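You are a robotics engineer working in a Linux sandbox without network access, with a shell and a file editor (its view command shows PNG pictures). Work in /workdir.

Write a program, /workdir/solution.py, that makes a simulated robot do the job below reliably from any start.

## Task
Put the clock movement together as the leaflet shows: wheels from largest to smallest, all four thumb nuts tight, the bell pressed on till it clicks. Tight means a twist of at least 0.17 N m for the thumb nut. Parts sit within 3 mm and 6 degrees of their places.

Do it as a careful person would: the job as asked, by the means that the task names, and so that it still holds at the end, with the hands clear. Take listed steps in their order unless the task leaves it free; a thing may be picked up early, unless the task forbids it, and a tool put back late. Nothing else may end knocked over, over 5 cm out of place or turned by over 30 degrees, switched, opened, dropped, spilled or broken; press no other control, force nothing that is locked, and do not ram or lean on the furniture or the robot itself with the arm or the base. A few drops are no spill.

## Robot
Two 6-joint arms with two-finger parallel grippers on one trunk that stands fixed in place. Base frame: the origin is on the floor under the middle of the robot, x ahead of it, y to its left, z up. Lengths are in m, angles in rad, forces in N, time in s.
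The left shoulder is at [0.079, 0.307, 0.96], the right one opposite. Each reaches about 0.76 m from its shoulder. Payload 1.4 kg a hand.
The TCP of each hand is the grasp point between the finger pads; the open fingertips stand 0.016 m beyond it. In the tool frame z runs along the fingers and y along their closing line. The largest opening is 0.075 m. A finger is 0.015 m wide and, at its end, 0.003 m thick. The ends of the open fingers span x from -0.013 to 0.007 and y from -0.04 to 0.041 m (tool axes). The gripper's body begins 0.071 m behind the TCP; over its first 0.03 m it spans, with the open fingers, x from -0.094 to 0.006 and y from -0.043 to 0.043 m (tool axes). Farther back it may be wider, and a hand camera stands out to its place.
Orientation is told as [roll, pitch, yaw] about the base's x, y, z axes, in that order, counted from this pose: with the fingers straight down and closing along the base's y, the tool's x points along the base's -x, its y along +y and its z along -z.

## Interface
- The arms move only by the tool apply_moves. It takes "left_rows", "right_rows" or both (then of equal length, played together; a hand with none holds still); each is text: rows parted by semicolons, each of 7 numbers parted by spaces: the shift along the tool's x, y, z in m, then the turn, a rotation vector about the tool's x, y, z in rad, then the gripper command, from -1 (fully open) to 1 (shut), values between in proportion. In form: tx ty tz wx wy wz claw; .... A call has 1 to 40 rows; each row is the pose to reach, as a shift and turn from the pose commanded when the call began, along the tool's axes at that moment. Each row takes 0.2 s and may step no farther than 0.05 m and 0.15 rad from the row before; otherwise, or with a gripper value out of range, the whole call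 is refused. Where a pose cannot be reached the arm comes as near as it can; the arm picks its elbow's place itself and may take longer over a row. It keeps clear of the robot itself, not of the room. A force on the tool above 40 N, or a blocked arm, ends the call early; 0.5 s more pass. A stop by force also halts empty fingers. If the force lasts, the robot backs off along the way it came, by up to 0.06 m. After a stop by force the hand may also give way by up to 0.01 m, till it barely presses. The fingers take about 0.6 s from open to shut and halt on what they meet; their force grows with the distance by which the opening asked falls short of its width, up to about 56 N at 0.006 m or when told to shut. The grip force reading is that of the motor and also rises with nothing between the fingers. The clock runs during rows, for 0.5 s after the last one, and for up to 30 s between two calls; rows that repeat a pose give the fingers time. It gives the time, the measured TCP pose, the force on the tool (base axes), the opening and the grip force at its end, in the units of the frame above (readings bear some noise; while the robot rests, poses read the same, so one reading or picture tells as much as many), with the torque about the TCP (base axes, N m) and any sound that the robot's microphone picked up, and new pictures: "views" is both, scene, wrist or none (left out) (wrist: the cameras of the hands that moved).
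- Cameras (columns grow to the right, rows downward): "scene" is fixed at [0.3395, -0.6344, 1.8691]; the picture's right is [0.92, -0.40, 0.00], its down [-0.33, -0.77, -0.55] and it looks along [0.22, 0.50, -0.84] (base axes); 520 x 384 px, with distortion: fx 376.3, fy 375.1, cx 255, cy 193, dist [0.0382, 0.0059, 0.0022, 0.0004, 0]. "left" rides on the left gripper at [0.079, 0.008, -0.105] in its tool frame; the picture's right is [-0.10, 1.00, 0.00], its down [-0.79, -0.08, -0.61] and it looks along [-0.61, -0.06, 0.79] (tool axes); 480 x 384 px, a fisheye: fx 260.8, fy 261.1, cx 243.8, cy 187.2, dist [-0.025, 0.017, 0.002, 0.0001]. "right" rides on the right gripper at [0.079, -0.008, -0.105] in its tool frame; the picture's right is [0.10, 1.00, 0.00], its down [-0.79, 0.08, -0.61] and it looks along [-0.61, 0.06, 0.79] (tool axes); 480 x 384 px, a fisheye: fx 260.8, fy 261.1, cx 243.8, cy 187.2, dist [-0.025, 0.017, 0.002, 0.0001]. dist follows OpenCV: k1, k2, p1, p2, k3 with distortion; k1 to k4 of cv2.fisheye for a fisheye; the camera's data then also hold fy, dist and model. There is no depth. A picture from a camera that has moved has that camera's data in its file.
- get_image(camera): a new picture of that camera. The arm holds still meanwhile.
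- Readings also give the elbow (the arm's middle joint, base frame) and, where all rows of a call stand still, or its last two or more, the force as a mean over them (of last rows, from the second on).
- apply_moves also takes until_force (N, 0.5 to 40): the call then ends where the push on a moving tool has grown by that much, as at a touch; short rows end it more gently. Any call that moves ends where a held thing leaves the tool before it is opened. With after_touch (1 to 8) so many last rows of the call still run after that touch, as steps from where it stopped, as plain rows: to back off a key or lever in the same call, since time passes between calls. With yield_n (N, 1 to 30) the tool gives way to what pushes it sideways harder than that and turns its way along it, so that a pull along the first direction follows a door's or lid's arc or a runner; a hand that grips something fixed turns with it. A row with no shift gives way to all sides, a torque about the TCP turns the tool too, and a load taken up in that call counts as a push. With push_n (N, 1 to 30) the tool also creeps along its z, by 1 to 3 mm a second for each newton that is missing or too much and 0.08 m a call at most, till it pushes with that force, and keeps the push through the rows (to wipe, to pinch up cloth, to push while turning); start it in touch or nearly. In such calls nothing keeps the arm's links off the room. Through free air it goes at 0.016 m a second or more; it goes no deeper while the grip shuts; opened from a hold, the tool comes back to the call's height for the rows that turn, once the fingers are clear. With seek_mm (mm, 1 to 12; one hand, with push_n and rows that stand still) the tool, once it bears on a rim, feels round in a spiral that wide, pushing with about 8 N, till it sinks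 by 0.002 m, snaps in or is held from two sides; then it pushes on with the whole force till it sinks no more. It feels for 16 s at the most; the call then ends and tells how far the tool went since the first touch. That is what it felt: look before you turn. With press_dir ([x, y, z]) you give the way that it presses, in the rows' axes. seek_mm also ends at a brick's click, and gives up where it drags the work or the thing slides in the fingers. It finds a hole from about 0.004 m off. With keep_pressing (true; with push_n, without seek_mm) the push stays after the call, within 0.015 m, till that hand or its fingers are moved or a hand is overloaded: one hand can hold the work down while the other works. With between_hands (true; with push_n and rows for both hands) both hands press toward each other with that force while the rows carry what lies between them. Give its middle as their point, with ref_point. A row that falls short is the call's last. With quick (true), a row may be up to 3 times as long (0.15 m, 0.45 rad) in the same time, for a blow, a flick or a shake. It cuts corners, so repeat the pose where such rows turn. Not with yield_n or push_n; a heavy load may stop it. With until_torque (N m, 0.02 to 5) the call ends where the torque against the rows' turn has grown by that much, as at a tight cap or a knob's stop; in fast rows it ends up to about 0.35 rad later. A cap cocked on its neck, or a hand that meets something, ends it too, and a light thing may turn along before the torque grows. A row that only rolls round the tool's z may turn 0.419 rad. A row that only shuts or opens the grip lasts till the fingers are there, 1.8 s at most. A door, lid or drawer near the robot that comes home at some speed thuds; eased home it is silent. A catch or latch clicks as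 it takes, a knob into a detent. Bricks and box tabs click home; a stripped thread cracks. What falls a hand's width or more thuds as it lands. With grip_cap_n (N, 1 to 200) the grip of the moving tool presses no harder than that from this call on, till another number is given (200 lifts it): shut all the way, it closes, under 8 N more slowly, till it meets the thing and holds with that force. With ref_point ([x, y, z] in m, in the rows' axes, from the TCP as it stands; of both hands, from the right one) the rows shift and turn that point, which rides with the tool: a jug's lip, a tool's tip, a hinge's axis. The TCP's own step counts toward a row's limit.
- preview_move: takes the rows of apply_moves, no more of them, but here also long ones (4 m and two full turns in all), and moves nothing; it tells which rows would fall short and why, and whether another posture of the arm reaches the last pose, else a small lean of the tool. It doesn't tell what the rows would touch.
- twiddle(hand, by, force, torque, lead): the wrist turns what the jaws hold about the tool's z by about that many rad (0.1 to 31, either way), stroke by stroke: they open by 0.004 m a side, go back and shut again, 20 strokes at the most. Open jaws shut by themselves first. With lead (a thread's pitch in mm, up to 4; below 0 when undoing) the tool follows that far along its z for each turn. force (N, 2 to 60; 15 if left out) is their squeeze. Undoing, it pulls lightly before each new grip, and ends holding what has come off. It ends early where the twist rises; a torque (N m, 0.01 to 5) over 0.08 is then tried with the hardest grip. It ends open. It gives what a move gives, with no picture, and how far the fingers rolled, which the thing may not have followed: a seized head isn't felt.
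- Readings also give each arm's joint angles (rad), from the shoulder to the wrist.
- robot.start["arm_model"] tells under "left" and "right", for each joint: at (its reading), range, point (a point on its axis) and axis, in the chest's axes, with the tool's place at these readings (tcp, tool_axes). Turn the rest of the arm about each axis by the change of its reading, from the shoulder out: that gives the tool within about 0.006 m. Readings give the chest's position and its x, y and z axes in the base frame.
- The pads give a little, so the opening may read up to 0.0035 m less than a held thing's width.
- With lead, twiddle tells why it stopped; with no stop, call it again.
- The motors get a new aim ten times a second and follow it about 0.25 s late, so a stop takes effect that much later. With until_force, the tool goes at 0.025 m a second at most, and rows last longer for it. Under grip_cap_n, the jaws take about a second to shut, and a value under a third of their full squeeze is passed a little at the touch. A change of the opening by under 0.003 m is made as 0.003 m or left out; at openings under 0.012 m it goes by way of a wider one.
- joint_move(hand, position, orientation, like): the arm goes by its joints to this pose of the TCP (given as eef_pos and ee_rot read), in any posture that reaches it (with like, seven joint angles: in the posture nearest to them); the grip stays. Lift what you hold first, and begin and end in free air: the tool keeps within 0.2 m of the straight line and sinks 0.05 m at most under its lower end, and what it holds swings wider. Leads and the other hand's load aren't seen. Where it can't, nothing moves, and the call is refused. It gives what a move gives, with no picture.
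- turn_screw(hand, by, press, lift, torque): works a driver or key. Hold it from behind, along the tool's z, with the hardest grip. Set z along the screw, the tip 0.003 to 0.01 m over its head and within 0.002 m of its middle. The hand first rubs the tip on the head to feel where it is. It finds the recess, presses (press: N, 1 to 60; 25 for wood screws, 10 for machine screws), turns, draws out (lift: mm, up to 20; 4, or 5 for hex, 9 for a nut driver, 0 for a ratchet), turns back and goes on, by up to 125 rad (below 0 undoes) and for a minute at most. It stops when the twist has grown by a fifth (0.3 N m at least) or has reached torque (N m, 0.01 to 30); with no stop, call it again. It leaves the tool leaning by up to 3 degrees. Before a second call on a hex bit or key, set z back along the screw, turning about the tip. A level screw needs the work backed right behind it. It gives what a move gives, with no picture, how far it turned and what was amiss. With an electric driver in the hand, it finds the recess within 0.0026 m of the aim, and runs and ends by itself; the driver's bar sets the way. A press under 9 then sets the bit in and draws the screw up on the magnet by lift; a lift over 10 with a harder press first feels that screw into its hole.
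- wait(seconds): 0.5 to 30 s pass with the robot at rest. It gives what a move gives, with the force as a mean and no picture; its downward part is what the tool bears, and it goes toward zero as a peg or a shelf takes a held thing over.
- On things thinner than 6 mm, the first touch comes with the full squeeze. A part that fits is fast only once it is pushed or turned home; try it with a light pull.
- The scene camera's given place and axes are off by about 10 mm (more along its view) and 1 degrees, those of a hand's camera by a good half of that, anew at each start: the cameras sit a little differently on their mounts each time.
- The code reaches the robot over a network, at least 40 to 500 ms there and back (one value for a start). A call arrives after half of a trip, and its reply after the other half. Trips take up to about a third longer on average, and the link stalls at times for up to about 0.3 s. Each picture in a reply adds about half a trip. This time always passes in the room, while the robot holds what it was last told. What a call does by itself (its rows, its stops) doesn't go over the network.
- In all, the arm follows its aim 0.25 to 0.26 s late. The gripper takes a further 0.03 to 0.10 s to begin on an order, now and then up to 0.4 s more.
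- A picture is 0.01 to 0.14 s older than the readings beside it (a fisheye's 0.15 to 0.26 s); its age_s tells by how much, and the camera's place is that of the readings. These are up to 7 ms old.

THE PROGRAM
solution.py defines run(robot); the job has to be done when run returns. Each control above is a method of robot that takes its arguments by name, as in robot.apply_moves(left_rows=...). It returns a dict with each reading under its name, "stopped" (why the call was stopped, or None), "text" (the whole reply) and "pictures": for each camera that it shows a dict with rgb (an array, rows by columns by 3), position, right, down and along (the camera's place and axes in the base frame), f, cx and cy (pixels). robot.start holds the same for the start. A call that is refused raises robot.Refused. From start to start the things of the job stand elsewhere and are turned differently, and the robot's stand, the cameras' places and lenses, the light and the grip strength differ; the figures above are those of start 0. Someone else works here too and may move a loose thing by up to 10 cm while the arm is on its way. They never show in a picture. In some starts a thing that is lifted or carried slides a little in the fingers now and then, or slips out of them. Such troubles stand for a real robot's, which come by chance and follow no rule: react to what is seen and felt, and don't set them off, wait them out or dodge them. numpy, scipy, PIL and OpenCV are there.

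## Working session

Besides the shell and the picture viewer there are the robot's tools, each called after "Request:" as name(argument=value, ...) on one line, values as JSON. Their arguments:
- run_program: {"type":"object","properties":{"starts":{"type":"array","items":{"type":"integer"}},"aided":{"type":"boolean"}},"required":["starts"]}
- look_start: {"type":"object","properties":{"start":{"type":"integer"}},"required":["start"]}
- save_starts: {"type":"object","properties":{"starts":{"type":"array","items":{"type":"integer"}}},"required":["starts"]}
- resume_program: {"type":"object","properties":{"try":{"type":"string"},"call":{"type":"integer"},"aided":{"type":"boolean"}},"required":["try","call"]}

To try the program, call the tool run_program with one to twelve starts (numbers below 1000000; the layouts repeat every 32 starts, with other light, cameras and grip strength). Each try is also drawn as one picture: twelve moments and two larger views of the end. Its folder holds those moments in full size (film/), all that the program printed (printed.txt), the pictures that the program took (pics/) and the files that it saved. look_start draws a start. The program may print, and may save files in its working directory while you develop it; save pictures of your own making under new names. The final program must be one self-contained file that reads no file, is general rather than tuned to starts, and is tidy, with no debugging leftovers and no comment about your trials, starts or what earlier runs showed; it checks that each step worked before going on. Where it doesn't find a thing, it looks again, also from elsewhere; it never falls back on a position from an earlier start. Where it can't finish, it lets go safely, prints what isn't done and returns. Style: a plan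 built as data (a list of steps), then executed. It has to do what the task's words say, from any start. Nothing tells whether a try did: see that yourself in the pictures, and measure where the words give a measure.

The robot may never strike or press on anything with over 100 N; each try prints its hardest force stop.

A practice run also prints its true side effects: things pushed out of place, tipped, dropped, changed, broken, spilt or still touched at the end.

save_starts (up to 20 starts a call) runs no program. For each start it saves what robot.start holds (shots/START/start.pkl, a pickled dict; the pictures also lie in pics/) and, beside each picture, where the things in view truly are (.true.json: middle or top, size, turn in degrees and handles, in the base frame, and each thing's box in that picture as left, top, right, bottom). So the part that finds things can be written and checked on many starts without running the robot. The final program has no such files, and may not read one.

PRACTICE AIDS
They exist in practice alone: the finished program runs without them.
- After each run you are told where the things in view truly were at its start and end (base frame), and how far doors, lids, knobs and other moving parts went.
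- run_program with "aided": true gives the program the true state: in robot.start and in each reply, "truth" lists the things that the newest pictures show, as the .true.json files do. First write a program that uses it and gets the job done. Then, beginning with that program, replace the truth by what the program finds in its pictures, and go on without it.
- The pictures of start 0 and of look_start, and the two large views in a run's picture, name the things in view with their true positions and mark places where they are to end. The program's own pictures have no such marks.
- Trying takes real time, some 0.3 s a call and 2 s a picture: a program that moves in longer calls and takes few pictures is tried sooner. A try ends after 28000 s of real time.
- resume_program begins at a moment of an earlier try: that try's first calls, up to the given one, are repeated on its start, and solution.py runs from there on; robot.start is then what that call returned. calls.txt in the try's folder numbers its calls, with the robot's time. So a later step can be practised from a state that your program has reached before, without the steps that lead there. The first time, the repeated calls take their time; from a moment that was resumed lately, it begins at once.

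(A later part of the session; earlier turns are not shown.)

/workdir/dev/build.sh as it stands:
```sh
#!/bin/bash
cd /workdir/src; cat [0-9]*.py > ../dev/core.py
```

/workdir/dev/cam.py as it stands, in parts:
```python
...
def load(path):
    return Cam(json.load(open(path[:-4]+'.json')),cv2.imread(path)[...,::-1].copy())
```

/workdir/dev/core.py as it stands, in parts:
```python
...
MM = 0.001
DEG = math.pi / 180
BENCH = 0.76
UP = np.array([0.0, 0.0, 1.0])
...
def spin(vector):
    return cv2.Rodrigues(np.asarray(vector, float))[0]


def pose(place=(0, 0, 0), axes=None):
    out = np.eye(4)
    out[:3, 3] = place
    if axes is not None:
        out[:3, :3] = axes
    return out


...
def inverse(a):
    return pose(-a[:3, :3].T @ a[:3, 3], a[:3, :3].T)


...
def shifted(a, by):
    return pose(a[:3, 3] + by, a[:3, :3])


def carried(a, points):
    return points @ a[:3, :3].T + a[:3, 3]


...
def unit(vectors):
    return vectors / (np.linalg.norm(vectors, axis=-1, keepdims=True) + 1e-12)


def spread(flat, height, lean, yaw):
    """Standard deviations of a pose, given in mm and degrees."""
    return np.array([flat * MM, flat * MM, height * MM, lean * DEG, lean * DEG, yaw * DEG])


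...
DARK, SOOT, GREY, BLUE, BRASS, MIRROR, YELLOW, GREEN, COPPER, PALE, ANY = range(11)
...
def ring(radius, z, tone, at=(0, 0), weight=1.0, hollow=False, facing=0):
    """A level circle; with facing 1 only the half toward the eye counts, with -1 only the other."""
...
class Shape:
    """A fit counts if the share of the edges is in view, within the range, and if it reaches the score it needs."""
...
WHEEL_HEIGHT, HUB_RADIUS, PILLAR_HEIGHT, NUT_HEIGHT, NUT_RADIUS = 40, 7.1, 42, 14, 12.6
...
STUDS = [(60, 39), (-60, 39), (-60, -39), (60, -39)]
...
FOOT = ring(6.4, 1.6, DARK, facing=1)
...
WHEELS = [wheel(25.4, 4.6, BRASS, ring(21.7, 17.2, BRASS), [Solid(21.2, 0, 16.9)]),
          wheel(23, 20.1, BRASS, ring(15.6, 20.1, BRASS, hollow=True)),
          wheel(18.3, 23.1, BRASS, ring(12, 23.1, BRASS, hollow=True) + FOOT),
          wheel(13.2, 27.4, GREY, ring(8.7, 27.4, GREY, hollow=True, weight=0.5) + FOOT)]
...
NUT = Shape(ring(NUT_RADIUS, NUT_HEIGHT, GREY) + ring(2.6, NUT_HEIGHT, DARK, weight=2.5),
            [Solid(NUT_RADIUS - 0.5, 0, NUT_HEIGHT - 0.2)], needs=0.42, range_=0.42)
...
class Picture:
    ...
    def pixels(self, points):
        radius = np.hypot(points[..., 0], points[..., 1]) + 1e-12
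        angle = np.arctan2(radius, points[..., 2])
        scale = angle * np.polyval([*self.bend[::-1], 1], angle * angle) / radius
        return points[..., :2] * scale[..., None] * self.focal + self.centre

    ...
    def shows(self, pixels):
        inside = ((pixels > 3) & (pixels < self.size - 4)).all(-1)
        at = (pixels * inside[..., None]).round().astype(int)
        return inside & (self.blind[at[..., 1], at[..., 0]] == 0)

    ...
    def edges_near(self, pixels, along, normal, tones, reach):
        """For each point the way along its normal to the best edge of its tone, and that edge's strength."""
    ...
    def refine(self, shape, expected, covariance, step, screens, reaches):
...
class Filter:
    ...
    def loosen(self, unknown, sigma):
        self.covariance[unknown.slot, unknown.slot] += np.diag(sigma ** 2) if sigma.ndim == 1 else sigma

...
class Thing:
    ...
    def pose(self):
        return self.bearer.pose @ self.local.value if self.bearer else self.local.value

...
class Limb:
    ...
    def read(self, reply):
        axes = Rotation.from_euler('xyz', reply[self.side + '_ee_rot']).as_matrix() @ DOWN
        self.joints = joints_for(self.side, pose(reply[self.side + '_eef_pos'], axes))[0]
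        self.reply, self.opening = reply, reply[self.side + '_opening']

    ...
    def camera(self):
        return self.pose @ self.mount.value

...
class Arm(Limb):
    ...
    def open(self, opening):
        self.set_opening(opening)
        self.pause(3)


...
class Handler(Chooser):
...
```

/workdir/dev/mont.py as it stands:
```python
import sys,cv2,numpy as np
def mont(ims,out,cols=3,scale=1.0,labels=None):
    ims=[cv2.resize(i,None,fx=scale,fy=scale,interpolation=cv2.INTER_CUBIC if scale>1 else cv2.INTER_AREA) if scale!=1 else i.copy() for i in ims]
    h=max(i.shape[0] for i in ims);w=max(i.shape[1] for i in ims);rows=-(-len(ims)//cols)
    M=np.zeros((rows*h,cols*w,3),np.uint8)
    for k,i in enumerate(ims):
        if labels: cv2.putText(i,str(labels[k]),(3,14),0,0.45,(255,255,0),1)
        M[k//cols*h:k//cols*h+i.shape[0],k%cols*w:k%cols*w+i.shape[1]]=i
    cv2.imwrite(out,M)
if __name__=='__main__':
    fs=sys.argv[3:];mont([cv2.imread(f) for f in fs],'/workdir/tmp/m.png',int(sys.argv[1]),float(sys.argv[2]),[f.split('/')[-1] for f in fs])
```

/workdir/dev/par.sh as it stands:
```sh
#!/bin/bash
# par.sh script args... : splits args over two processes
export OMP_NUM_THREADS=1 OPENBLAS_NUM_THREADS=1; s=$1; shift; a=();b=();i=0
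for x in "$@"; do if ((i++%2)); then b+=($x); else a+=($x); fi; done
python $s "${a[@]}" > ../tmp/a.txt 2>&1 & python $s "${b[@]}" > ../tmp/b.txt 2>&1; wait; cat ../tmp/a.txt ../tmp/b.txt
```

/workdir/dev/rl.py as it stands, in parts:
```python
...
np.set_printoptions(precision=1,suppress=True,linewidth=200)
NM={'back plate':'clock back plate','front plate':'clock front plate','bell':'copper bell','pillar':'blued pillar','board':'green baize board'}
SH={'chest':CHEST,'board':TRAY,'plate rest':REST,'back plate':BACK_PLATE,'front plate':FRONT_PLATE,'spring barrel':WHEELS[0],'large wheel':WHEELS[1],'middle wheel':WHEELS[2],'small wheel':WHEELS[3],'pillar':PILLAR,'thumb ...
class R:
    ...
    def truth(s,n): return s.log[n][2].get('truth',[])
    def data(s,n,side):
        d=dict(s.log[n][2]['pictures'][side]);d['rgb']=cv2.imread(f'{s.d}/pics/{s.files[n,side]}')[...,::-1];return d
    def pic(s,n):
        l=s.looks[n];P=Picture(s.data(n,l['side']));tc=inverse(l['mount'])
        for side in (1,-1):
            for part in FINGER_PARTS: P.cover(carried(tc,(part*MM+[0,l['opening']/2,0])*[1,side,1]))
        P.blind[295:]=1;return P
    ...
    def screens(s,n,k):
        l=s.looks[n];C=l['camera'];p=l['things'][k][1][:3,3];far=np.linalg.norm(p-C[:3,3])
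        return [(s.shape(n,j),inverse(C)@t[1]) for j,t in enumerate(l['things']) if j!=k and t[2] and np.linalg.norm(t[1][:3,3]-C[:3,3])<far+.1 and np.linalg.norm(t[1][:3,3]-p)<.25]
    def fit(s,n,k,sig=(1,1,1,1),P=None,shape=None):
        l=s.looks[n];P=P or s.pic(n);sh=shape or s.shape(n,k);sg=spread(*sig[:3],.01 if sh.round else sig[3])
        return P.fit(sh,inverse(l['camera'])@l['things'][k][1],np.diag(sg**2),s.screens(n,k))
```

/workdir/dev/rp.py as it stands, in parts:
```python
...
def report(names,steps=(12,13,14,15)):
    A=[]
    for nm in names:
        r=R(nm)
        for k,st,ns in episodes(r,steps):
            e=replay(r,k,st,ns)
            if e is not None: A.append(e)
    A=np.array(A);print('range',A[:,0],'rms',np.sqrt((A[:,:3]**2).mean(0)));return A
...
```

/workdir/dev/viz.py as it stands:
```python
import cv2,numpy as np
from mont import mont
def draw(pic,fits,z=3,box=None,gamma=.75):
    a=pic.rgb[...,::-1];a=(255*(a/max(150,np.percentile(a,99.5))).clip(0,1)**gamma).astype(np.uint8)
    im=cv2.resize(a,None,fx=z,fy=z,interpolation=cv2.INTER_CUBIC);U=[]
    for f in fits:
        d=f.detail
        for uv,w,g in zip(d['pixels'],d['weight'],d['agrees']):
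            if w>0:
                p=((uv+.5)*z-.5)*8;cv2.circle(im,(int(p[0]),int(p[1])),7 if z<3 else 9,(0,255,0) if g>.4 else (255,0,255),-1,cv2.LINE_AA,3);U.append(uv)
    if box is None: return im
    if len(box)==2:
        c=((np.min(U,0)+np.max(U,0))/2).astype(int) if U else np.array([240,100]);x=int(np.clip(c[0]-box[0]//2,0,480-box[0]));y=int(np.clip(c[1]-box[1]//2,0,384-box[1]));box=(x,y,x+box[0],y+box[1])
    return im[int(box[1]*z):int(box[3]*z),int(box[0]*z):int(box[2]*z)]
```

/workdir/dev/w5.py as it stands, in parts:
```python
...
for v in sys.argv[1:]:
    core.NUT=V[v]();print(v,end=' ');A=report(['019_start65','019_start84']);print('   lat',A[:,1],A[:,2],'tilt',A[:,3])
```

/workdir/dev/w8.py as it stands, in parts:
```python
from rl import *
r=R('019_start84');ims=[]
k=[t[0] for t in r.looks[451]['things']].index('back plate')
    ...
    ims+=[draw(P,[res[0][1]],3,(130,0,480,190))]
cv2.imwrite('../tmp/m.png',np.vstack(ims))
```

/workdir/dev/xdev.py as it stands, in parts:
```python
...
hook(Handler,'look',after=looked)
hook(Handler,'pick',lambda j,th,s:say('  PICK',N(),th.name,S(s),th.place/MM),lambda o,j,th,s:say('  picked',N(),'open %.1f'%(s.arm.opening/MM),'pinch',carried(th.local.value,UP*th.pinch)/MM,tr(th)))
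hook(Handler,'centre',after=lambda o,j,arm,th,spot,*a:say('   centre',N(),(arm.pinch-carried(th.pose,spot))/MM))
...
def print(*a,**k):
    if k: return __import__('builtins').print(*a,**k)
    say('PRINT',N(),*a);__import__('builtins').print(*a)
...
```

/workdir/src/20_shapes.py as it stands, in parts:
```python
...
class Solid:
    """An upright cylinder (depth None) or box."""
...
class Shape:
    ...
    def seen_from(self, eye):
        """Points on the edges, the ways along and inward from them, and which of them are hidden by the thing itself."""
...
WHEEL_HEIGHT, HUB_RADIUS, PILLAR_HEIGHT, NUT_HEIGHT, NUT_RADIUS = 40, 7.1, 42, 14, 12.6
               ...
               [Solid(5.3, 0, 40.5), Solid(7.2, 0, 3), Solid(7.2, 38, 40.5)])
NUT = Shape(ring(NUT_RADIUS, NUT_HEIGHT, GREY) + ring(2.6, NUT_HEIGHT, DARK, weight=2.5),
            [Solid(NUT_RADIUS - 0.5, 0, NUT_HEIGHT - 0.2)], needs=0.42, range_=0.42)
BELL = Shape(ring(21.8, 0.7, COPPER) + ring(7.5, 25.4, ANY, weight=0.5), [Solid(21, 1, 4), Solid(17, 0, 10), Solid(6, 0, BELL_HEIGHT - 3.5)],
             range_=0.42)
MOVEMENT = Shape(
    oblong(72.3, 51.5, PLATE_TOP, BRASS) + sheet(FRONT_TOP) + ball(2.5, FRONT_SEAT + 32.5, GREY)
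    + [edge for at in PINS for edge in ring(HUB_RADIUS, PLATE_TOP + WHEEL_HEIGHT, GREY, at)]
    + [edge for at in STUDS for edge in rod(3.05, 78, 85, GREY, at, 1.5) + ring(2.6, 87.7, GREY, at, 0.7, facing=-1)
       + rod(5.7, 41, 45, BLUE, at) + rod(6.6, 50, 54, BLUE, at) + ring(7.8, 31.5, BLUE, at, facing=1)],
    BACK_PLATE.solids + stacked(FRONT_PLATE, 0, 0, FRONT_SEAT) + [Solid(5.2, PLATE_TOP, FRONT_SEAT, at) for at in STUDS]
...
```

View /workdir/tmp/m.png

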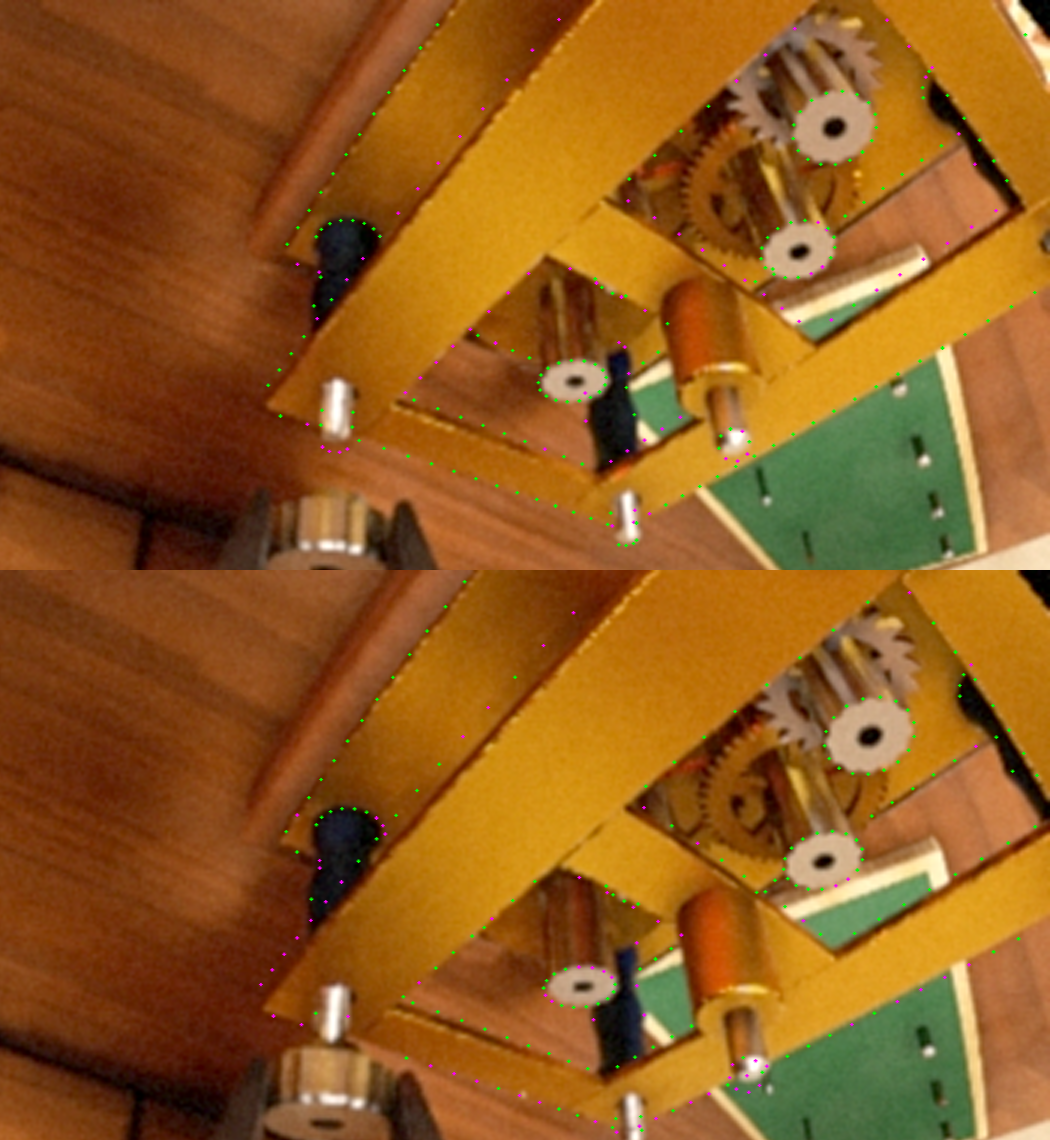

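```bash
cd /workdir/dev; cat > w9.py <<'E'
from rl import *
import sys
ims=[]
for nm,ns in (('019_start84',(451,458,523,742,1084,1090)),('019_start65',(322,485,638))):
  r=R(nm);k=[t[0] for t in r.looks[ns[0]]['things']].index('back plate')
  for n in ns:
    l=r.looks[n];P=r.pic(n);PP=l['things'][k][1];TP=l['things'][l['held']][1];C=inverse(l['camera'])
    T=r.truth(n);B=[t for t in T if t['name']=='clock back plate'][0];t=min([t for t in T if t['name']=='thumb nut'],key=lambda t:np.linalg.norm(TP[:3,3]-t['centre']))
    true=carried(PP,spin(-UP*B['yaw']*DEG)@(np.array(t['centre'])-[*B['centre'][:2],BENCH]));est=carried(TP,UP*.007)
    a,b=carried(C,true),carried(C,est);loc=carried(inverse(l['tool']),true+UP*.0035)/MM
    print(n,'px true-est',P.pixels(a)-P.pixels(b),'range',np.linalg.norm(a)/MM-np.linalg.norm(b)/MM,'pinch true',loc,'est',carried(inverse(l['tool']),carried(TP,UP*.0105))/MM,'mount',l['mount'][:3,3]/MM,'open %.1f'%(l['opening']/MM))
    f=r.fit(n,l['held'],(.05,.05,.05,.05),P);g=P.refine(NUT,C@shifted(TP,true-est),np.eye(6)*1e-12,np.zeros(6),(),(2,))
    ims.append(np.vstack([draw(P,[x],4,(200,130,280,215)) for x in (f,g)]))
cv2.imwrite('../tmp/m.png',np.hstack([ims[i] for i in (0,2,3,4)]))
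E
python w9.py
```

```text
451 px true-est [-0.9  2.5] range 5.476711599925636 pinch true [-8.3 -0.1 14. ] est [-3.8  0.1 10.4] mount [  82.    -5.1 -101.8] open 21.9
458 px true-est [-1.5  3.3] range 4.963113947179238 pinch true [-8.3 -0.4 13.3] est [-3.8  0.1 10.4] mount [  82.    -5.1 -101.8] open 21.9
523 px true-est [-0.6  2.3] range 2.1032827933395595 pinch true [-2.8 -0.4 12.3] est [-0.5 -0.2 11.3] mount [  81.9   -5.4 -102.1] open 23.2
742 px true-est [0.1 1. ] range 2.089019437363987 pinch true [-1.9  0.1 13.4] est [-0.3 -0.  11.9] mount [  81.8   -5.4 -101.8] open 21.9
1084 px true-est [ 2.  -0.3] range -1.5284621801522178 pinch true [-1.5  1.1  8.7] est [-2.6  0.1  9.8] mount [  81.8   -5.5 -101.6] open 22.4
1090 px true-est [ 1.9 -0.1] range -1.826026403794117 pinch true [-1.3  1.   8.4] est [-2.6  0.1  9.8] mount [  81.8   -5.5 -101.5] open 22.4
322 px true-est [-0.2  0.5] range -1.7788166133259438 pinch true [ 0.5 -0.1 11.5] est [-0.2  0.2 13.1] mount [  78.5  -11.9 -105.3] open 22.1
485 px true-est [-0.3 -0.1] range -3.8333089941440903 pinch true [-0.5 -0.2  8.2] est [-2.5  0.3 11.3] mount [  78.6  -11.9 -105.4] open 23.3
638 px true-est [-0.7 -0.4] range 2.009660919413591 pinch true [-3.2 -0.3 13.5] est [-2.1 -0.1 11.6] mount [  78.3  -11.8 -105.3] open 23.8
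```

View /workdir/tmp/m.png

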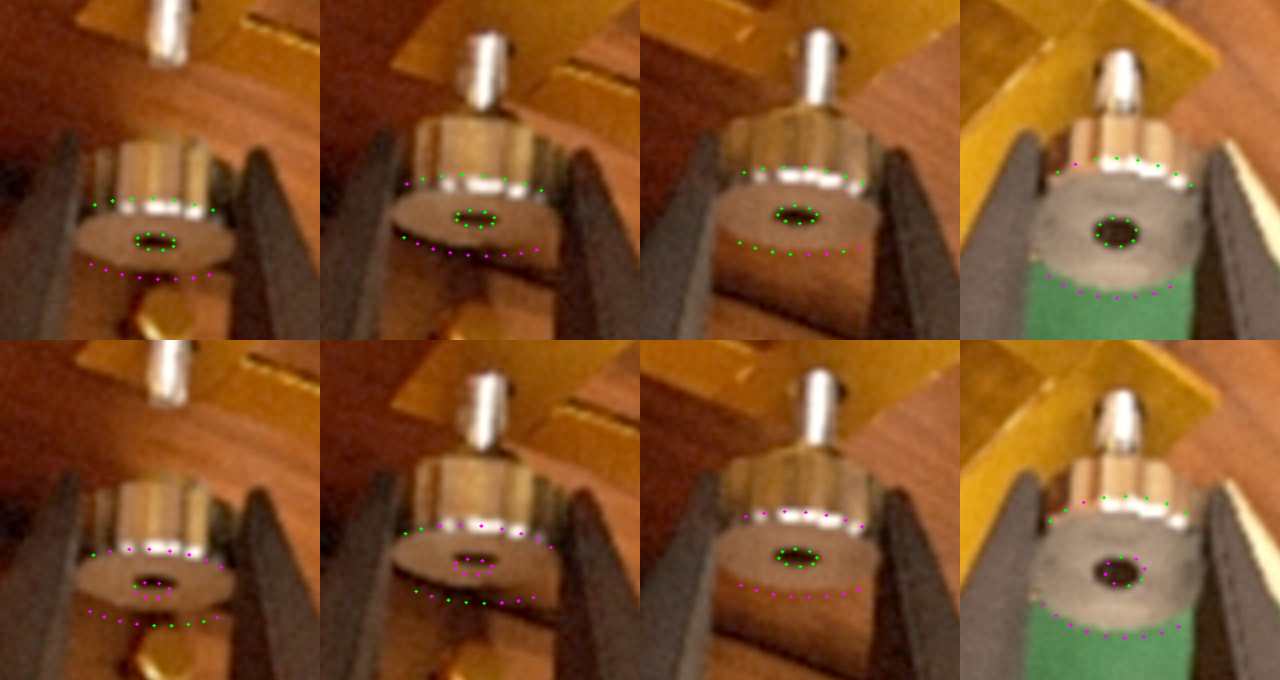

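```bash
cd /workdir/dev; cat plot.py | head -20; cat > w10.py <<'E'
from rl import *
import sys
HOLE=Shape(ring(2.6,14,DARK,weight=4),[])
nm=sys.argv[1];r=R(nm);D=[];S=[]
for n,l in r.looks.items():
    if not l['closed']: continue
    k=[t[0] for t in l['things']].index('back plate');PP=l['things'][k][1];f=l['things'][k][3]
    if not f or f[0]<.48: continue
    T=r.truth(n);B=[t for t in T if t['name']=='clock back plate']
    if not B: continue
    B=B[0];P=None
    for t in T:
        if t['name']!='thumb nut' or t['tilt']>0: continue
        q=spin(-UP*B['yaw']*DEG)@(np.array(t['centre'])-[*B['centre'][:2],BENCH])/MM;st=min(np.array(STUDS,float),key=lambda s:np.linalg.norm(s-q[:2]))
        if np.linalg.norm(st-q[:2])>2 or not 82<q[2]<90: continue
        at=inverse(l['camera'])@PP@pose(np.array([st[0],st[1]*1.015,q[2]-7])*MM);rng=np.linalg.norm(at[:3,3])
        if rng>.2 or at[2,3]<.05: continue
        P=P or r.pic(n);u=unit(inverse(at)[:3,3]-UP*.014);C=np.zeros((6,6));C[:3,:3]=(np.eye(3)-np.outer(u,u))*(1.2*MM)**2
        h=P.fit(HOLE,at,C)
        if h.score<.7: continue
        S.append((nm,n,h.pose,l['held'] is not None))
pickle.dump(S,open(f'../tmp/seated_{nm}.pkl','wb'));print(len(S))
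E
./par.sh w10.py 019_start65 019_start84
cat > w11.py <<'E'
from rl import *
S=sum((pickle.load(open(f'../tmp/seated_{nm}.pkl','rb')) for nm in('019_start65','019_start84')),[]);RR={nm:R(nm) for nm in('019_start65','019_start84')};D=[]
az=np.arange(0,360,15)*DEG;rs=np.arange(8,18,.1)
for nm,n,at,held in S:
    r=RR[nm];P=Picture(r.data(n,r.looks[n]['side']));B=r.pic(n);u=unit(inverse(at)[:3,3]-UP*.014);phi=math.acos(u[2]);a0=math.atan2(u[1],u[0])
    for a in az:
        d=np.array([math.cos(a+a0),math.sin(a+a0),0]);t=np.cross(UP,d)
        pts=(rs[:,None]*d+[0,0,14])*MM;px=P.pixels(carried(at,pts))
        mid=P.pixels(carried(at,(11.8*d+[0,0,14])*MM));tan=P.pixels(carried(at,(11.8*d+1.5*t+[0,0,14])*MM))-P.pixels(carried(at,(11.8*d-1.5*t+[0,0,14])*MM));nr=unit(tan[::-1]*[1,-1]);c=P.pixels(carried(at,UP*.014));nr*=np.sign(nr@(c-mid))
        if not B.shows(mid[None])[0]: continue
        way,s=P.edges_near(mid[None],tan[None],nr[None],np.array([GREY]),4)
        D.append((phi/DEG,min(a/DEG,360-a/DEG),-way[0]*np.linalg.norm(at[:3,3]+at[:3,2]*.014)/260.9/MM,s[0],nm[-2:]=='84'))
D=np.array(D)
for lo,hi in((10,30),(30,42),(42,52),(52,62),(62,75)):
    print('phi',lo,hi,end=': ')
    for a in(0,30,60,90,120,150,180):
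        m=(D[:,0]>=lo)&(D[:,0]<hi)&(abs(D[:,1]-a)<16)&(D[:,3]>.03)
        print('%3d:%5.2f±%.2f(%d)'%(a,np.median(D[m,2]),(np.percentile(D[m,2],84)-np.percentile(D[m,2],16))/2,m.sum()) if m.sum()>3 else '%3d: -'%a,end=' ')
    print()
E
python w11.py
```

```text
import cv2,numpy as np
COL=[(0,0,220),(0,150,0),(220,0,0),(0,160,220),(200,0,200),(150,150,0),(80,80,80)]
def panel(series,title='',W=520,H=260,dots=True,lines=True):
    im=np.full((H,W,3),255,np.uint8)
    X=np.concatenate([np.asarray(s[0],float) for s in series]);Y=np.concatenate([np.asarray(s[1],float) for s in series])
    x0,x1,y0,y1=np.nanmin(X),np.nanmax(X),np.nanmin(Y),np.nanmax(Y);x1+=1e-9;y1+=1e-9
    f=lambda x,y:(int(45+(x-x0)/(x1-x0)*(W-55)),int(H-20-(y-y0)/(y1-y0)*(H-40)))
    for v in np.linspace(y0,y1,5): cv2.line(im,f(x0,v),f(x1,v),(225,225,225));cv2.putText(im,f'{v:.3g}',(1,f(x0,v)[1]+4),0,.35,(0,0,0))
    for v in np.linspace(x0,x1,5): cv2.line(im,f(v,y0),f(v,y1),(225,225,225));cv2.putText(im,f'{v:.3g}',(f(v,y0)[0]-15,H-5),0,.35,(0,0,0))
    for k,s in enumerate(series):
        P=[f(x,y) for x,y in zip(s[0],s[1]) if np.isfinite(y)]
        if lines: cv2.polylines(im,[np.int32(P)],False,COL[k%7],1,cv2.LINE_AA)
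        if dots:
            for p in P: cv2.circle(im,p,2,COL[k%7],-1)
    cv2.putText(im,title,(50,13),0,.45,(0,0,0));return im
147
296
phi 10 30:   0: 0.58±0.13(28)  30: 0.52±0.21(66)  60: 0.48±0.29(88)  90: 0.45±0.33(108) 120: 0.22±0.30(114) 150: 0.19±0.24(114) 180: 0.18±0.17(57) 
phi 30 42:   0: 1.11±0.46(162)  30: 1.00±0.30(324)  60: 0.79±0.33(317)  90: 0.31±0.40(310) 120: 0.10±0.25(313) 150: 0.15±0.20(317) 180: 0.18±0.20(160) 
phi 42 52:   0: 1.24±0.22(582)  30: 1.05±0.35(1162)  60: 0.29±0.69(1130)  90:-0.03±0.52(1111) 120:-0.03±0.36(1099) 150: 0.01±0.25(1130) 180: 0.03±0.23(575) 
phi 52 62:   0: 1.57±0.32(195)  30: 1.38±0.32(388)  60: 1.05±0.63(385)  90: 0.06±0.68(386) 120:-0.06±0.30(385) 150:-0.05±0.24(389) 180:-0.06±0.26(195) 
phi 62 75:   0: 1.52±0.69(319)  30: 1.26±0.73(637)  60: 0.19±0.76(606)  90:-0.16±0.67(501) 120:-0.06±0.24(412) 150:-0.02±0.23(574) 180: 0.06±0.22(308) 
```

```bash
cd /workdir/dev; cat > w5.py <<'E'
from rp import *
def sl(es,s):
    for e in es: e.slack=s
    return es
def nut(R=11.85,near=.8,far=.3,wn=.7):
    return Shape(sl(ring(R,14,GREY,facing=-1),far)+sl(ring(R,12.3,GREY,facing=1,weight=wn),near)+ring(2.6,14,DARK,weight=2.5),NUT.solids,needs=.42,range_=.42)
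_to=Handler.take_over
def loose(mm):
    def f(arm,th):
        _to(arm,th);u=unit(carried(inverse(th.pose),arm.camera[:3,3])-UP*.014);w=np.r_[u*mm*MM,0,0,0];th.belief.loosen(th.local,np.outer(w,w))
    Handler.take_over=staticmethod(f)
V={'new':(nut,0),'new2':(nut,2),'new4':(nut,4),'new10':(nut,10),'tight4':(lambda:nut(far=.1),4),'near4':(lambda:nut(near=.3),4)}
for v in sys.argv[1:]:
    core.NUT=V[v][0]();loose(V[v][1]);print(v,end=' ');A=report(['019_start65','019_start84']);print('   lat',A[:,1],A[:,2],'tilt',A[:,3],A[:,4].round())
E
time ./par.sh w5.py new new2 new4 new10 tight4 near4
```

```text
new range [-1.1  2.9 -1.9  0.6 -5.4 -0.8  1.1  2.2] rms [2.5 0.8 1.1]
   lat [-0.3  0.4  0.  -1.7  0.6 -0.2  0.  -1.2] [ 1.3 -0.3  0.3 -0.6 -2.2 -0.5  1.6  0.1] tilt [-1.4  0.1 -0.9  1.   0.2 -1.2  0.7  0.4] [71. 86. 68. 90. 86. 89. 89. 66.]
new4 range [-1.3  0.  -4.8  1.2 -6.6  0.3 -0.1  0.9] rms [3.  0.8 1.1]
   lat [-0.3  0.4  0.  -1.7  0.6 -0.2  0.  -1.2] [ 1.2 -0.5 -0.  -0.6 -2.3 -0.4  1.4  0. ] tilt [-1.4  0.5  0.2  0.8  0.1 -1.   0.9  0. ] [71. 85. 68. 90. 86. 89. 89. 67.]
tight4 range [-0.6  0.3 -5.1  1.6 -6.7  0.5  0.2  1.4] rms [3.1 0.8 1.2]
   lat [-0.2  0.4  0.  -1.7  0.6 -0.2  0.2 -1.2] [ 1.2 -0.5 -0.1 -0.6 -2.3 -0.4  1.8 -0. ] tilt [-1.6  0.5  0.   1.   0.1 -0.9  0.7 -0.1] [71. 85. 67. 90. 86. 89. 88. 67.]
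new2 range [-1.2  1.6 -3.3  0.9 -5.8 -0.4  0.5  1.6] rms [2.6 0.8 1.1]
   lat [-0.3  0.4  0.  -1.7  0.6 -0.1  0.  -1.1] [ 1.3 -0.4  0.1 -0.6 -2.2 -0.5  1.5  0.1] tilt [-1.4  0.4 -0.4  0.9  0.3 -1.1  0.8  0.2] [71. 86. 68. 90. 86. 89. 89. 67.]
new10 range [-1.4 -1.3 -6.2  1.5 -9.2  3.7 -0.4  0.3] rms [4.2 0.8 1.1]
   lat [-0.2  0.4  0.  -1.7  0.6 -0.2  0.  -1.2] [ 1.1 -0.6 -0.2 -0.5 -2.6 -0.1  1.4 -0.1] tilt [-1.4  0.3  0.6  0.7 -0.2 -0.5  0.9 -0.2] [71. 85. 67. 90. 86. 89. 89. 67.]
near4 range [-1.7  0.2 -3.4  0.8 -5.8  0.6 -0.4 -0.5] rms [2.5 0.8 1. ]
   lat [-0.2  0.4  0.  -1.7  0.6 -0.2  0.  -1.1] [ 1.  -0.5  0.1 -0.6 -2.2 -0.4  1.4 -0.1] tilt [-1.2  0.5  0.2  0.8 -0.6 -1.   0.9  0. ] [71. 85. 67. 90. 86. 89. 88. 67.]
real	0m59.274s
user	1m55.174s
sys	0m1.045s
```

```bash
cd /workdir; python - <<'E'
s=open('src/20_shapes.py').read()
old=s[s.index("NUT = Shape("):s.index("BELL = Shape(")]
new='''NUT = Shape(ring(11.85, NUT_HEIGHT, GREY, facing=-1) + ring(11.85, 12.3, GREY, weight=0.7, facing=1)
            + ring(2.6, NUT_HEIGHT, DARK, weight=2.5), [Solid(NUT_RADIUS - 0.5, 0, NUT_HEIGHT - 0.2)], needs=0.42, range_=0.42)
'''
open('src/20_shapes.py','w').write(s.replace(old,new))
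E
cd dev; ./build.sh; cat > w12.py <<'E'
from rl import *
import sys
nm=sys.argv[1];r=R(nm);out=[];last=None
for n,l in r.looks.items():
    if not l['closed']: continue
    k=[t[0] for t in l['things']].index('back plate');f=l['things'][k][3]
    if not f or f[0]<.45: continue
    C=l['camera']
    if last is not None and np.linalg.norm(C[:3,3]-last[:3,3])<.006: continue
    last=C;P=r.pic(n);f=r.fit(n,k,(1,1,.7,.7),P);g=P.refine(MOVEMENT,f.pose,np.diag(spread(1,1,.7,.7)**2),np.zeros(6),r.screens(n,k),(3,3));eye=inverse(g.pose)[:3,3]
    pts,al,inw,hid=MOVEMENT.seen_from(eye);out.append((nm,n,g.detail,inw,(inw*unit(eye-pts)).sum(1),eye,g.score))
pickle.dump(out,open(f'../tmp/mv_{nm}.pkl','wb'));print(len(out))
E
./par.sh w12.py 019_start65 019_start84
cat > w13.py <<'E'
from rl import *
S=sum((pickle.load(open(f'../tmp/mv_{nm}.pkl','rb')) for nm in('019_start65','019_start84')),[])
names=['back','sheet','win','win','ball']+['hub0','hub1','hub2','hub3']+['stud','cap','pil1','pil2','foot']*4;assert len(names)==len(MOVEMENT.edges)
cls=np.array(names)[MOVEMENT.group];cols={};rows=[]
def col(k): return cols.setdefault(k,len(cols))
H=np.zeros((200,200));b=np.zeros(200);stats={}
for nm,n,d,inw,away,eye,sc in S:
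    J=np.einsum('ni,nij->nj',d['normal'],d['moves']);w=d['trust'];A=np.zeros((len(w),200))
    for i in np.flatnonzero(d['weight']>0):
        c=cls[i];side=('N' if away[i]<0 else 'F') if c in('back','sheet','win') else '';stats.setdefault(c+side,[]).append(d['agrees'][i])
        A[i,col((c[:3] if c[:3]=='hub' else c)+side+' in')]=J[i,:3]@inw[i]*MM
        if c not in('stud','pil1','pil2') and c+side!='backF': A[i,col(c+side+' z')]=J[i,2]*MM
        g='front' if c in('sheet','win','ball') else c if c[:3]=='hub' else None
        if g: A[i,col(nm[-2:]+g+' x')]=J[i,0]*MM;A[i,col(nm[-2:]+g+' y')]=J[i,1]*MM
        if g=='front': A[i,col(nm[-2:]+g+' yaw')]=J[i,5]*DEG
        if c in('stud','cap','pil1','pil2','foot'): p=MOVEMENT.points[i];A[i,col('studs x')]=J[i,0]*MM*np.sign(p[0]);A[i,col('studs y')]=J[i,1]*MM*np.sign(p[1])
    W=J*w[:,None];G=np.linalg.inv(J.T@W+np.diag(spread(2,2,1,1)**-2));AW=A*w[:,None];X=AW.T@J
    H+=A.T@AW-X@G@X.T;b+=AW.T@d['way']-X@G@(W.T@d['way'])
m=len(cols);pr=np.array([3e3 if k=='studs x' else 30 if k[0] in'68' else 10 for k in cols]);x=np.linalg.solve(H[:m,:m]+np.diag(pr),b[:m])
print('  '.join('%s %.2f'%(k,x[v]) for k,v in sorted(cols.items())));print({k:round(np.mean(v),2) for k,v in stats.items()})
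E
python w13.py
```

```text
66
93
65front x -0.45  65front y 0.12  65front yaw -0.04  65hub0 x -0.21  65hub0 y -0.10  65hub1 x 0.04  65hub1 y 0.21  65hub2 x 0.16  65hub2 y 0.26  65hub3 x -0.17  65hub3 y 0.16  84front x -0.19  84front y -0.21  84front yaw 0.19  84hub0 x -0.04  84hub0 y -0.17  84hub1 x -0.45  84hub1 y -0.11  84hub2 x -0.27  84hub2 y -0.20  84hub3 x -0.08  84hub3 y 0.28  backF in 0.10  backN in -0.05  backN z 0.03  ball in -0.10  ball z -0.65  cap in 0.22  cap z -0.45  foot in 0.23  foot z -0.11  hub in -0.03  hub0 z -0.35  hub1 z -0.21  hub2 z -0.39  hub3 z -0.27  pil1 in 0.07  pil2 in 0.11  sheetF in -0.05  sheetF z -0.86  sheetN in -0.22  sheetN z 0.38  stud in -0.22  studs x -0.00  studs y 0.41  winF in 0.33  winF z -0.18  winN in 0.16  winN z 0.37
{'backF': np.float64(0.58), 'backN': np.float64(0.68), 'sheetF': np.float64(0.57), 'sheetN': np.float64(0.58), 'winN': np.float64(0.56), 'winF': np.float64(0.42), 'hub2': np.float64(0.74), 'hub3': np.float64(0.71), 'stud': np.float64(0.57), 'cap': np.float64(0.39), 'pil1': np.float64(0.52), 'pil2': np.float64(0.44), 'foot': np.float64(0.65), 'ball': np.float64(0.5), 'hub0': np.float64(0.74), 'hub1': np.float64(0.45)}
```

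```bash
cd /workdir/dev; cat mock2.py; cat mock.py | head -40; time ./par.sh mock2.py $(seq 0 31) | cut -c1-220 | sort -n
```

```text
from mock import *
def dry(k):
    W=world(k,Assembler);plan=make_plan(W);F=plan[1].details[0];out=[]
    for price in (6,2,2):
        st=[W.stud_stance(s) for s in range(4)];W.plan_slide(F,[price+.2*s.cost for s in st]);c,path=W.debug
        if not path: break
        out.append('drag%d%s%.0f'%(len(path),st[path[0][0]].arm.side[0],st[path[0][0]].tilt/DEG));W.plate.put(None,final(W,path),spread(1,1,1,1))
    W.far_ones_first(*plan[2].details);S=lambda s:'%s%.0f'%(s.arm.side[0].upper(),s.tilt/DEG) if s.arm else 'NONE'
    for f in F:
        th=f.thing;goal=W.plate.pose@f.seat;direct=lambda:cheapest(W.stance(a,th,th.pose,goal,f.top) for a in W.arms);s=direct();t=''
        if s.cost>2*RELAY_COST:
            c,there,stop=W.relay(th,goal,f.top)
            if c<s.cost: th.put(None,stop,spread(1,1,1,1));t=S(there)+'>';s=direct()
        t+=S(s)+('!' if s.cost>tilt_cost(s.tilt)+5 else '');th.put(W.plate,f.seat,spread(1,1,1,1))
        if th is W.front: W.plate.shape=MOVEMENT;W.things[:]=[x for x in W.things if x not in (W.front,*W.wheels,*W.pillars)];t='| '+t+' |'
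        if th.shape is NUT:
            try: s=W.turning_stance(th);t+='(%s/%.0f)'%(S(s),(s.take-s.give)/DEG)
            except Trouble: t+='(NONE)'
            th.put(W.plate,shifted(f.seat,-UP*.006),spread(1,1,1,1))
        out.append(t)
    return ' '.join(out)
for k in map(int,sys.argv[1:]):
    t0=time.time();print(k,dry(k),'t%.0f'%(time.time()-t0),flush=True)
import pickle,sys,time
from core import *
from lay import layout
from s13 import truth,NM
np.set_printoptions(precision=2,suppress=True,linewidth=200)
class R: start=pickle.load(open('../shots/0/start.pkl','rb'))
def rests():
    out={}
    for k in range(32):
        T=layout(k);r=[t for t in T if t['name']=='plate rest'];F=[t for t in T if t['name']=='clock front plate'][0]
        out[k]=(r[0]['centre'][:2],r[0]['yaw']) if r else (F['centre'][:2],90) if F['foot_top_z'][0]>.765 else None
    return out
RESTS=rests()
def world(k,cls):
    W=cls(R);T=truth(k);used=[]
    for th in W.things:
        if th in (W.chest,W.rest) or th.bearer: continue
        t=[t for t in T if t['name']==NM.get(th.name,th.name) and id(t) not in used][0];used.append(id(t))
        th.put(None,upright(*t['centre'][:2],t['foot_top_z'][0] if th is W.front else BENCH,t['yaw']*DEG),spread(1,1,1,1))
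    if RESTS[k]: W.rest.put(None,upright(*RESTS[k][0],BENCH,RESTS[k][1]*DEG),spread(1,1,1,1))
    X=max(pickle.load(open('../tmp/chest.pkl','rb'))[k],max(carried(t.pose,t.shape.points)[:,0].max() for t in W.things if t.known)+.025)
    W.chest.put(None,upright(X,0,BENCH),spread(1,1,1,1));return W
def fittings(W):
    seat=lambda at,z:pose(np.array([*at,z])*MM)
    return ([Fitting(t,seat(a,31),.0335) for t,a in zip(W.wheels,PINS)]+[Fitting(t,seat(a,31),.056) for t,a in zip(W.pillars,STUDS)]+[Fitting(W.front,seat((0,0),73),.0145)]
      +[Fitting(t,seat(a,82),.005) for t,a in zip(W.nuts,STUDS)]+[Fitting(W.bell,seat((0,0),85),.01)])
def final(W,path):
    P=W.plate.pose
    for stud,spot in path:
        s=complex(*carried(P,np.array([*STUDS[stud],0])*MM)[:2]);l=s-complex(*P[:2,3]);t=(l.conjugate()*(spot-s)).imag/(.055**2+abs(l)**2);m=spot-l*np.exp(1j*t);P=upright(m.real,m.imag,BENCH,yaw_of(P)+t)
    return P
if __name__=='__main__':
  for k in map(int,sys.argv[1:]):
    t0=time.time();W=world(k,Slider);F=fittings(W);st=[W.stud_stance(s) for s in range(4)];W.plan_slide(F,[2.5+.2*s.cost for s in st]);c,path=W.debug
    s0=W.strain(np.array([[*W.plate.place[:2],yaw_of(W.plate.pose)]]),F)[0];P=final(W,path)
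    d=lambda P:' '.join('/'.join('%.0f'%(100*a.distance_to(carried(P,np.array([*s,0])*MM))) for a in W.arms) for s in STUDS)
    print(k,'X%.2f'%W.chest.place[0],'%.0f->%.0f'%(s0,c),''.join(str(p[0]) for p in path),W.plate.place[:2],P[:2,3],'%.0f'%(wrapped(yaw_of(P)-yaw_of(W.plate.pose))/DEG),d(P),'t%.1f'%(time.time()-t0),flush=True)
0 L26 L32 R38>R8 L23>R8 R20 R29 L17 L8>R8 | R8 | R35(R26/120) R35(R8/140) R20(R8/140) R8(R8/140) R35>R8 t26
1 L8 L8 L8 L8 L8 L11 L8 L8 | R8 | R17(L8/140) R8(L8/140) R8(L8/140) R8(L8/140) R17 t5
2 drag22r17 L29 L23 L20 L14 R11 L14 L32 L8 | R8 | R29(R8/140) R14(R8/140) R8(R8/140) R8(L8/140) R8 t7
3 drag10l17 L11 L14 L8 L14 L11 L23 L8 L11 | R38>R20 | R26(L8/140) R11(R11/140) R14(L8/140) R8(R8/140) R14 t8
4 drag19r17 L8 L14 L8 L23 L11 L8 L8 L8 | R8 | R23(R8/140) R17(L8/140) R8(L8/140) R8(L8/140) R8 t7
5 drag20r17 L20 L8 L23 L29 L11 L11 L8 L8 | R8 | R23(L8/140) L11(L8/140) R8(L8/140) R8(L8/140) R8 t14
6 L8 L8 L8 L17 L8 L11 L8 L8 | R8 | R26(L8/140) R8(L8/140) R8(L8/140) R8(L8/140) R8 t5
7 drag10r17 L14 L20 L17>R8 L26>R8 R17 L14 R29 L8 | R8 | R35(R8/140) R17(R8/140) R8(R8/140) R8(L8/140) R8 t22
8 L11 L11 L8 L11 L26 L11 L14 L8 | R17 | R29(L29/100) R20>L8(L8/140) R8(R8/140) R8(L8/140) R20 t7
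9 drag15l17 L8 L8 L8 L8 L8 L17 L8 L8 | R23 | R47>L8(L8/140) R41>L14(L23/140) R29(L8/140) R20(L8/140) R26 t10
10 drag14l17 L11 L20 L20 L23 L20 L32 L8 L17 | R32 | R44(L26/120) R20(R26/100) R26(L8/140) R8(R8/140) R23 t9
11 drag13l17 L8 L8 L8 L8 L11 L23 L8 L8 | R8 | R35(L8/140) R32(R8/140) R8(L8/140) R8(L8/140) R8 t17
12 drag13l17 L8 L8 L8 L8 L8 L8 L8 L8 | R20 | L41>L8(L8/140) R8(L8/140) R8(L8/140) R8(L8/140) R8 t13
13 L11 L11 L11 L14 L11 L23 L8 L11 | R20 | R35(L8/140) R8(R8/140) R8(L8/140) R8(R8/140) R8 t9
14 drag7l17 L17 L17 L17 L20 L14 L29 L8 L17 | R8 | R29(L11/140) R17(R8/140) R8(L8/140) R8(R8/140) R8 t7
15 drag15l20 L11 L8 L8 L8 L8 L23 L8 L8 | R29 | R29(L8/140) R8(R8/140) R8(L8/140) R8(L8/140) R8 t7
16 drag8l17 L11 L14 L23 R17 R14 R20 L8 L17 | R8 | R29(R17/140) R23(R8/140) R8(L8/140) R8(R8/140) R8 t8
17 drag15r17 L17 L20 L8 L8 L23 L8 L14 L8 | R8 | R47>R8(R8/140) R11(L8/140) R14(R8/140) R8(L8/140) R29 t10
18 drag22l17 L8 L8 L8 L8 L11 L8 L8 L8 | R8 | R44>L11(L11/140) R23(L8/140) NONE!(L8/140) R8(L8/140) R8 t17
19 drag9l17 L23 L23 L8 L14 R14 L8 L17 L8 | R14 | R8(R8/140) R8(L8/140) R8(R8/140) R8(L8/140) R26 t8
20 drag22r29 L17 L11 L11 L11 L29 L14 L17 L8 | R11 | R32(R11/140) R29(L17/140) R8(R8/140) R14(L8/140) R41>R17 t10
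21 drag17l17 L14 L11 L14 L23 L23 L8 L11 L8 | R17 | R11(R8/140) R14(L8/140) R8(R8/140) R8(L8/140) R8 t7
22 drag7l17 L8 L8 L8 L11 L8 L20 L8 L8 | L38>L14 | R20(L8/140) R14(R8/140) R8(L8/140) R8(L8/140) R8 t8
23 L8 L8 L8 L8 L8 L17 L8 L8 | R17 | R17(L8/140) R8(R8/140) R8(L8/140) R8(L8/140) R35>L8 t10
24 drag9l17 L11 L8 L8 R20 R17 L11 L8 L8 | R8 | R8(R8/140) R11(R8/140) R8(L8/140) R8(L8/140) R8 t7
25 L8 L8 L8 L8 L11 L8 L8 L8 | L17 | R29(L8/140) L20(L8/140) L8(L8/140) R20(L8/140) R26 t5
26 L8 L8 L8 L14 L8 L23 L8 L14 | R17 | R29(L8/140) R8(R8/140) R8(L8/140) R8(R8/140) R8 t5
27 drag11r20 L8>R17 L8>R20 R23 R23 R29 R29 R23 R32 | R17 | R29(R35/100) R26(R35/100) R8(R8/140) R29(R11/140) R20 t26
28 drag11r26 L20 L17 L11 L8 L23 L32 L8 L11 | R20 | R35(L29/100) R23(R32/100) R14(L8/140) R8(R8/140) R26 t9
29 drag22l17 drag14l17 L8 L8 L8 L8 L8 L8 L8 L8 | L26 | R8>L8(L8/140) R8>L8(L8/140) R8>L8(L8/140) R8>L8(L8/140) R8>L8 t24
30 drag19r26 L11 L8 L8 L8 L8 L23 L8 L11 | R8 | R29(L8/140) R23(R8/140) R8(L8/140) R8(L8/140) R8 t6
31 drag4l17 L8 L8 L8 L8 R14 L8 L11 L8 | R8 | R38>R8(R8/140) R32(L8/140) R8(R8/140) R8(L8/140) R20 t17
real	3m19.028s
user	5m42.355s
sys	0m6.613s
```

```bash
cd /workdir/dev; cat > w14.py <<'E'
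from rl import *
import sys
def sw(hub,rim,inner=True):
    return Shape(ring(HUB_RADIUS,40,hub)+ring(1.6,40,DARK,weight=3)+ring(13.2,27.4,rim)+(ring(8.7,27.4,rim,hollow=True,weight=.5) if inner else [])+FOOT,WHEELS[3].solids)
V={'GG':sw(GREY,GREY),'GB':sw(GREY,BLUE),'BB':sw(BLUE,BLUE),'AB':sw(ANY,BLUE),'GA':sw(GREY,ANY)}
for nm in sys.argv[1:]:
    r=R(nm);rows={}
    for n,l in list(r.looks.items())[::2]:
        k=[i for i,t in enumerate(l['things']) if t[0]=='small wheel']
        if not k or not l['things'][k[0]][3]: continue
        k=k[0];t=l['things'][k];P=r.pic(n);where='held' if l['held']==k else 'plate' if t[1][2,3]>.785 else 'tray';d=np.linalg.norm(t[1][:3,3]-l['camera'][:3,3])
        l2=dict(l);sc=[r.fit(n,k,(1,1,.3,1),P,s).score for s in V.values()]
        off=[P.fit(s,inverse(l['camera'])@shifted(t[1],np.array([.03,.03,0])),np.diag(spread(3,1,.3,.01)**2)).score for s in V.values()]
        rows.setdefault((where,d>.2),[]).append(sc+off)
    for k,v in rows.items(): v=np.array(v)*100;print(nm,k,len(v),'mean',v[:,:5].mean(0).round(),'min',v[:,:5].min(0).round(),'absent max',v[:,5:].max(0).round())
print(list(V))
E
./par.sh w14.py 019_start65 019_start84 019_start87
```

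```text
019_start65 ('tray', np.True_) 12 mean [63. 67. 66. 68. 74.] min [57. 61. 60. 61. 70.] absent max [60. 60. 60. 60. 60.]
019_start65 ('tray', np.False_) 4 mean [56. 58. 59. 61. 64.] min [49. 55. 56. 57. 62.] absent max [46. 48. 48. 48. 46.]
019_start65 ('held', np.False_) 5 mean [64. 63. 63. 68. 65.] min [60. 61. 59. 65. 62.] absent max [31. 31. 30. 32. 35.]
019_start65 ('plate', np.True_) 20 mean [76. 71. 67. 73. 75.] min [67. 62. 56. 64. 67.] absent max [54. 53. 53. 43. 55.]
019_start65 ('plate', np.False_) 4 mean [72. 66. 63. 68. 69.] min [68. 63. 55. 64. 64.] absent max [35. 41. 39. 41. 45.]
019_start87 ('tray', np.True_) 28 mean [53. 57. 57. 60. 65.] min [40. 39. 39. 39. 54.] absent max [25. 23. 25. 27. 26.]
['GG', 'GB', 'BB', 'AB', 'GA']
019_start84 ('tray', np.True_) 38 mean [62. 66. 64. 68. 71.] min [50. 48. 45. 50. 56.] absent max [36. 37. 37. 39. 47.]
019_start84 ('tray', np.False_) 16 mean [60. 64. 64. 67. 67.] min [45. 49. 46. 56. 55.] absent max [32. 31. 30. 33. 36.]
019_start84 ('held', np.False_) 4 mean [63. 61. 60. 62. 62.] min [60. 58. 56. 57. 58.] absent max [29. 29. 29. 30. 35.]
019_start84 ('plate', np.True_) 16 mean [68. 66. 64. 68. 67.] min [47. 46. 43. 49. 49.] absent max [44. 43. 43. 47. 55.]
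019_start84 ('plate', np.False_) 10 mean [74. 73. 73. 74. 74.] min [71. 70. 68. 72. 68.] absent max [42. 41. 46. 47. 46.]
['GG', 'GB', 'BB', 'AB', 'GA']
```

```bash
cd /workdir; grep -h -A1 "SINK" runs/019_*/log.txt | grep -B1 "look.*\(bpl.*\)true" | paste - - - 2>/dev/null | awk '{print}' | sed 's/look.*true/true/' | cut -c1-150 | grep -v "SINK [0-9]* -[5-9]" | head -12; grep -n "YELLOW" src/*
```

```text
   SINK 327 -2.3 F [-3.2 -3.5  0.6]	    true [-58.  38.  87.] tilt 1 yaw 25.0 est [-58.4  37.4  86.1]	--
   SINK 644 -4.7 F [ 0.1 -1.9  3.2]	    true [-60. -39.  82.] tilt 0 yaw -32.0 est [-59.  -40.   83.2]	--
   SINK 209 -0.4 F [ 0.5 -1.3  3.8]	    true [ 20. -11.  65.] tilt 0 yaw -119.0 est [ 19.4 -10.2  64.7]	--
   SINK 279 -0.5 F [-2.3  1.5  3.7]	    true [-61.  38.  87.] tilt 1 yaw -106.0 est [-63.5  38.4  86.1]	--
   SINK 414 -4.0 F [-3.8 -2.6  0.5]	    true [-2.  1. 85.] tilt 1 yaw 10.0 est [-2.   0.9 86.8]	--
   SINK 457 -0.7 F [-4.2 -3.2  1.7]	    true [-66.  37.  85.] tilt 4 yaw 103.0 est [-61.   38.2  87.6]	--
   SINK 468 -1.2 F [-4.1 -1.8  0.9]	    true [-66.  37.  85.] tilt 4 yaw 104.0 est [-61.2  38.1  87.7]	--
   SINK 522 -2.3 F [0.8 0.2 2.4]	    true [-64.  37.  85.] tilt 4 yaw 84.0 est [-61.7  38.2  86.8]	--
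   SINK 537 -2.1 F [-1.3 -0.9  2.9]	    true [-63.  38.  85.] tilt 6 yaw 84.0 est [-60.3  38.9  86.6]	--
   SINK 549 -2.8 F [-0.7 -1.1  4. ]	    true [-65.  38.  84.] tilt 8 yaw 85.0 est [-62.2  38.2  86.3]	--
   SINK 741 -1.1 F [-0.9 -1.5  3.1]	    true [-63. -41.  86.] tilt 2 yaw -119.0 est [-61.5 -39.5  87.6]	--
   SINK 759 -1.4 F [-3.3 -3.3  2.8]	    true [-64. -40.  86.] tilt 2 yaw -120.0 est [-62.6 -39.8  87.8]	--
src/20_shapes.py:4:DARK, SOOT, GREY, BLUE, BRASS, MIRROR, YELLOW, GREEN, COPPER, PALE, ANY = range(11)
```

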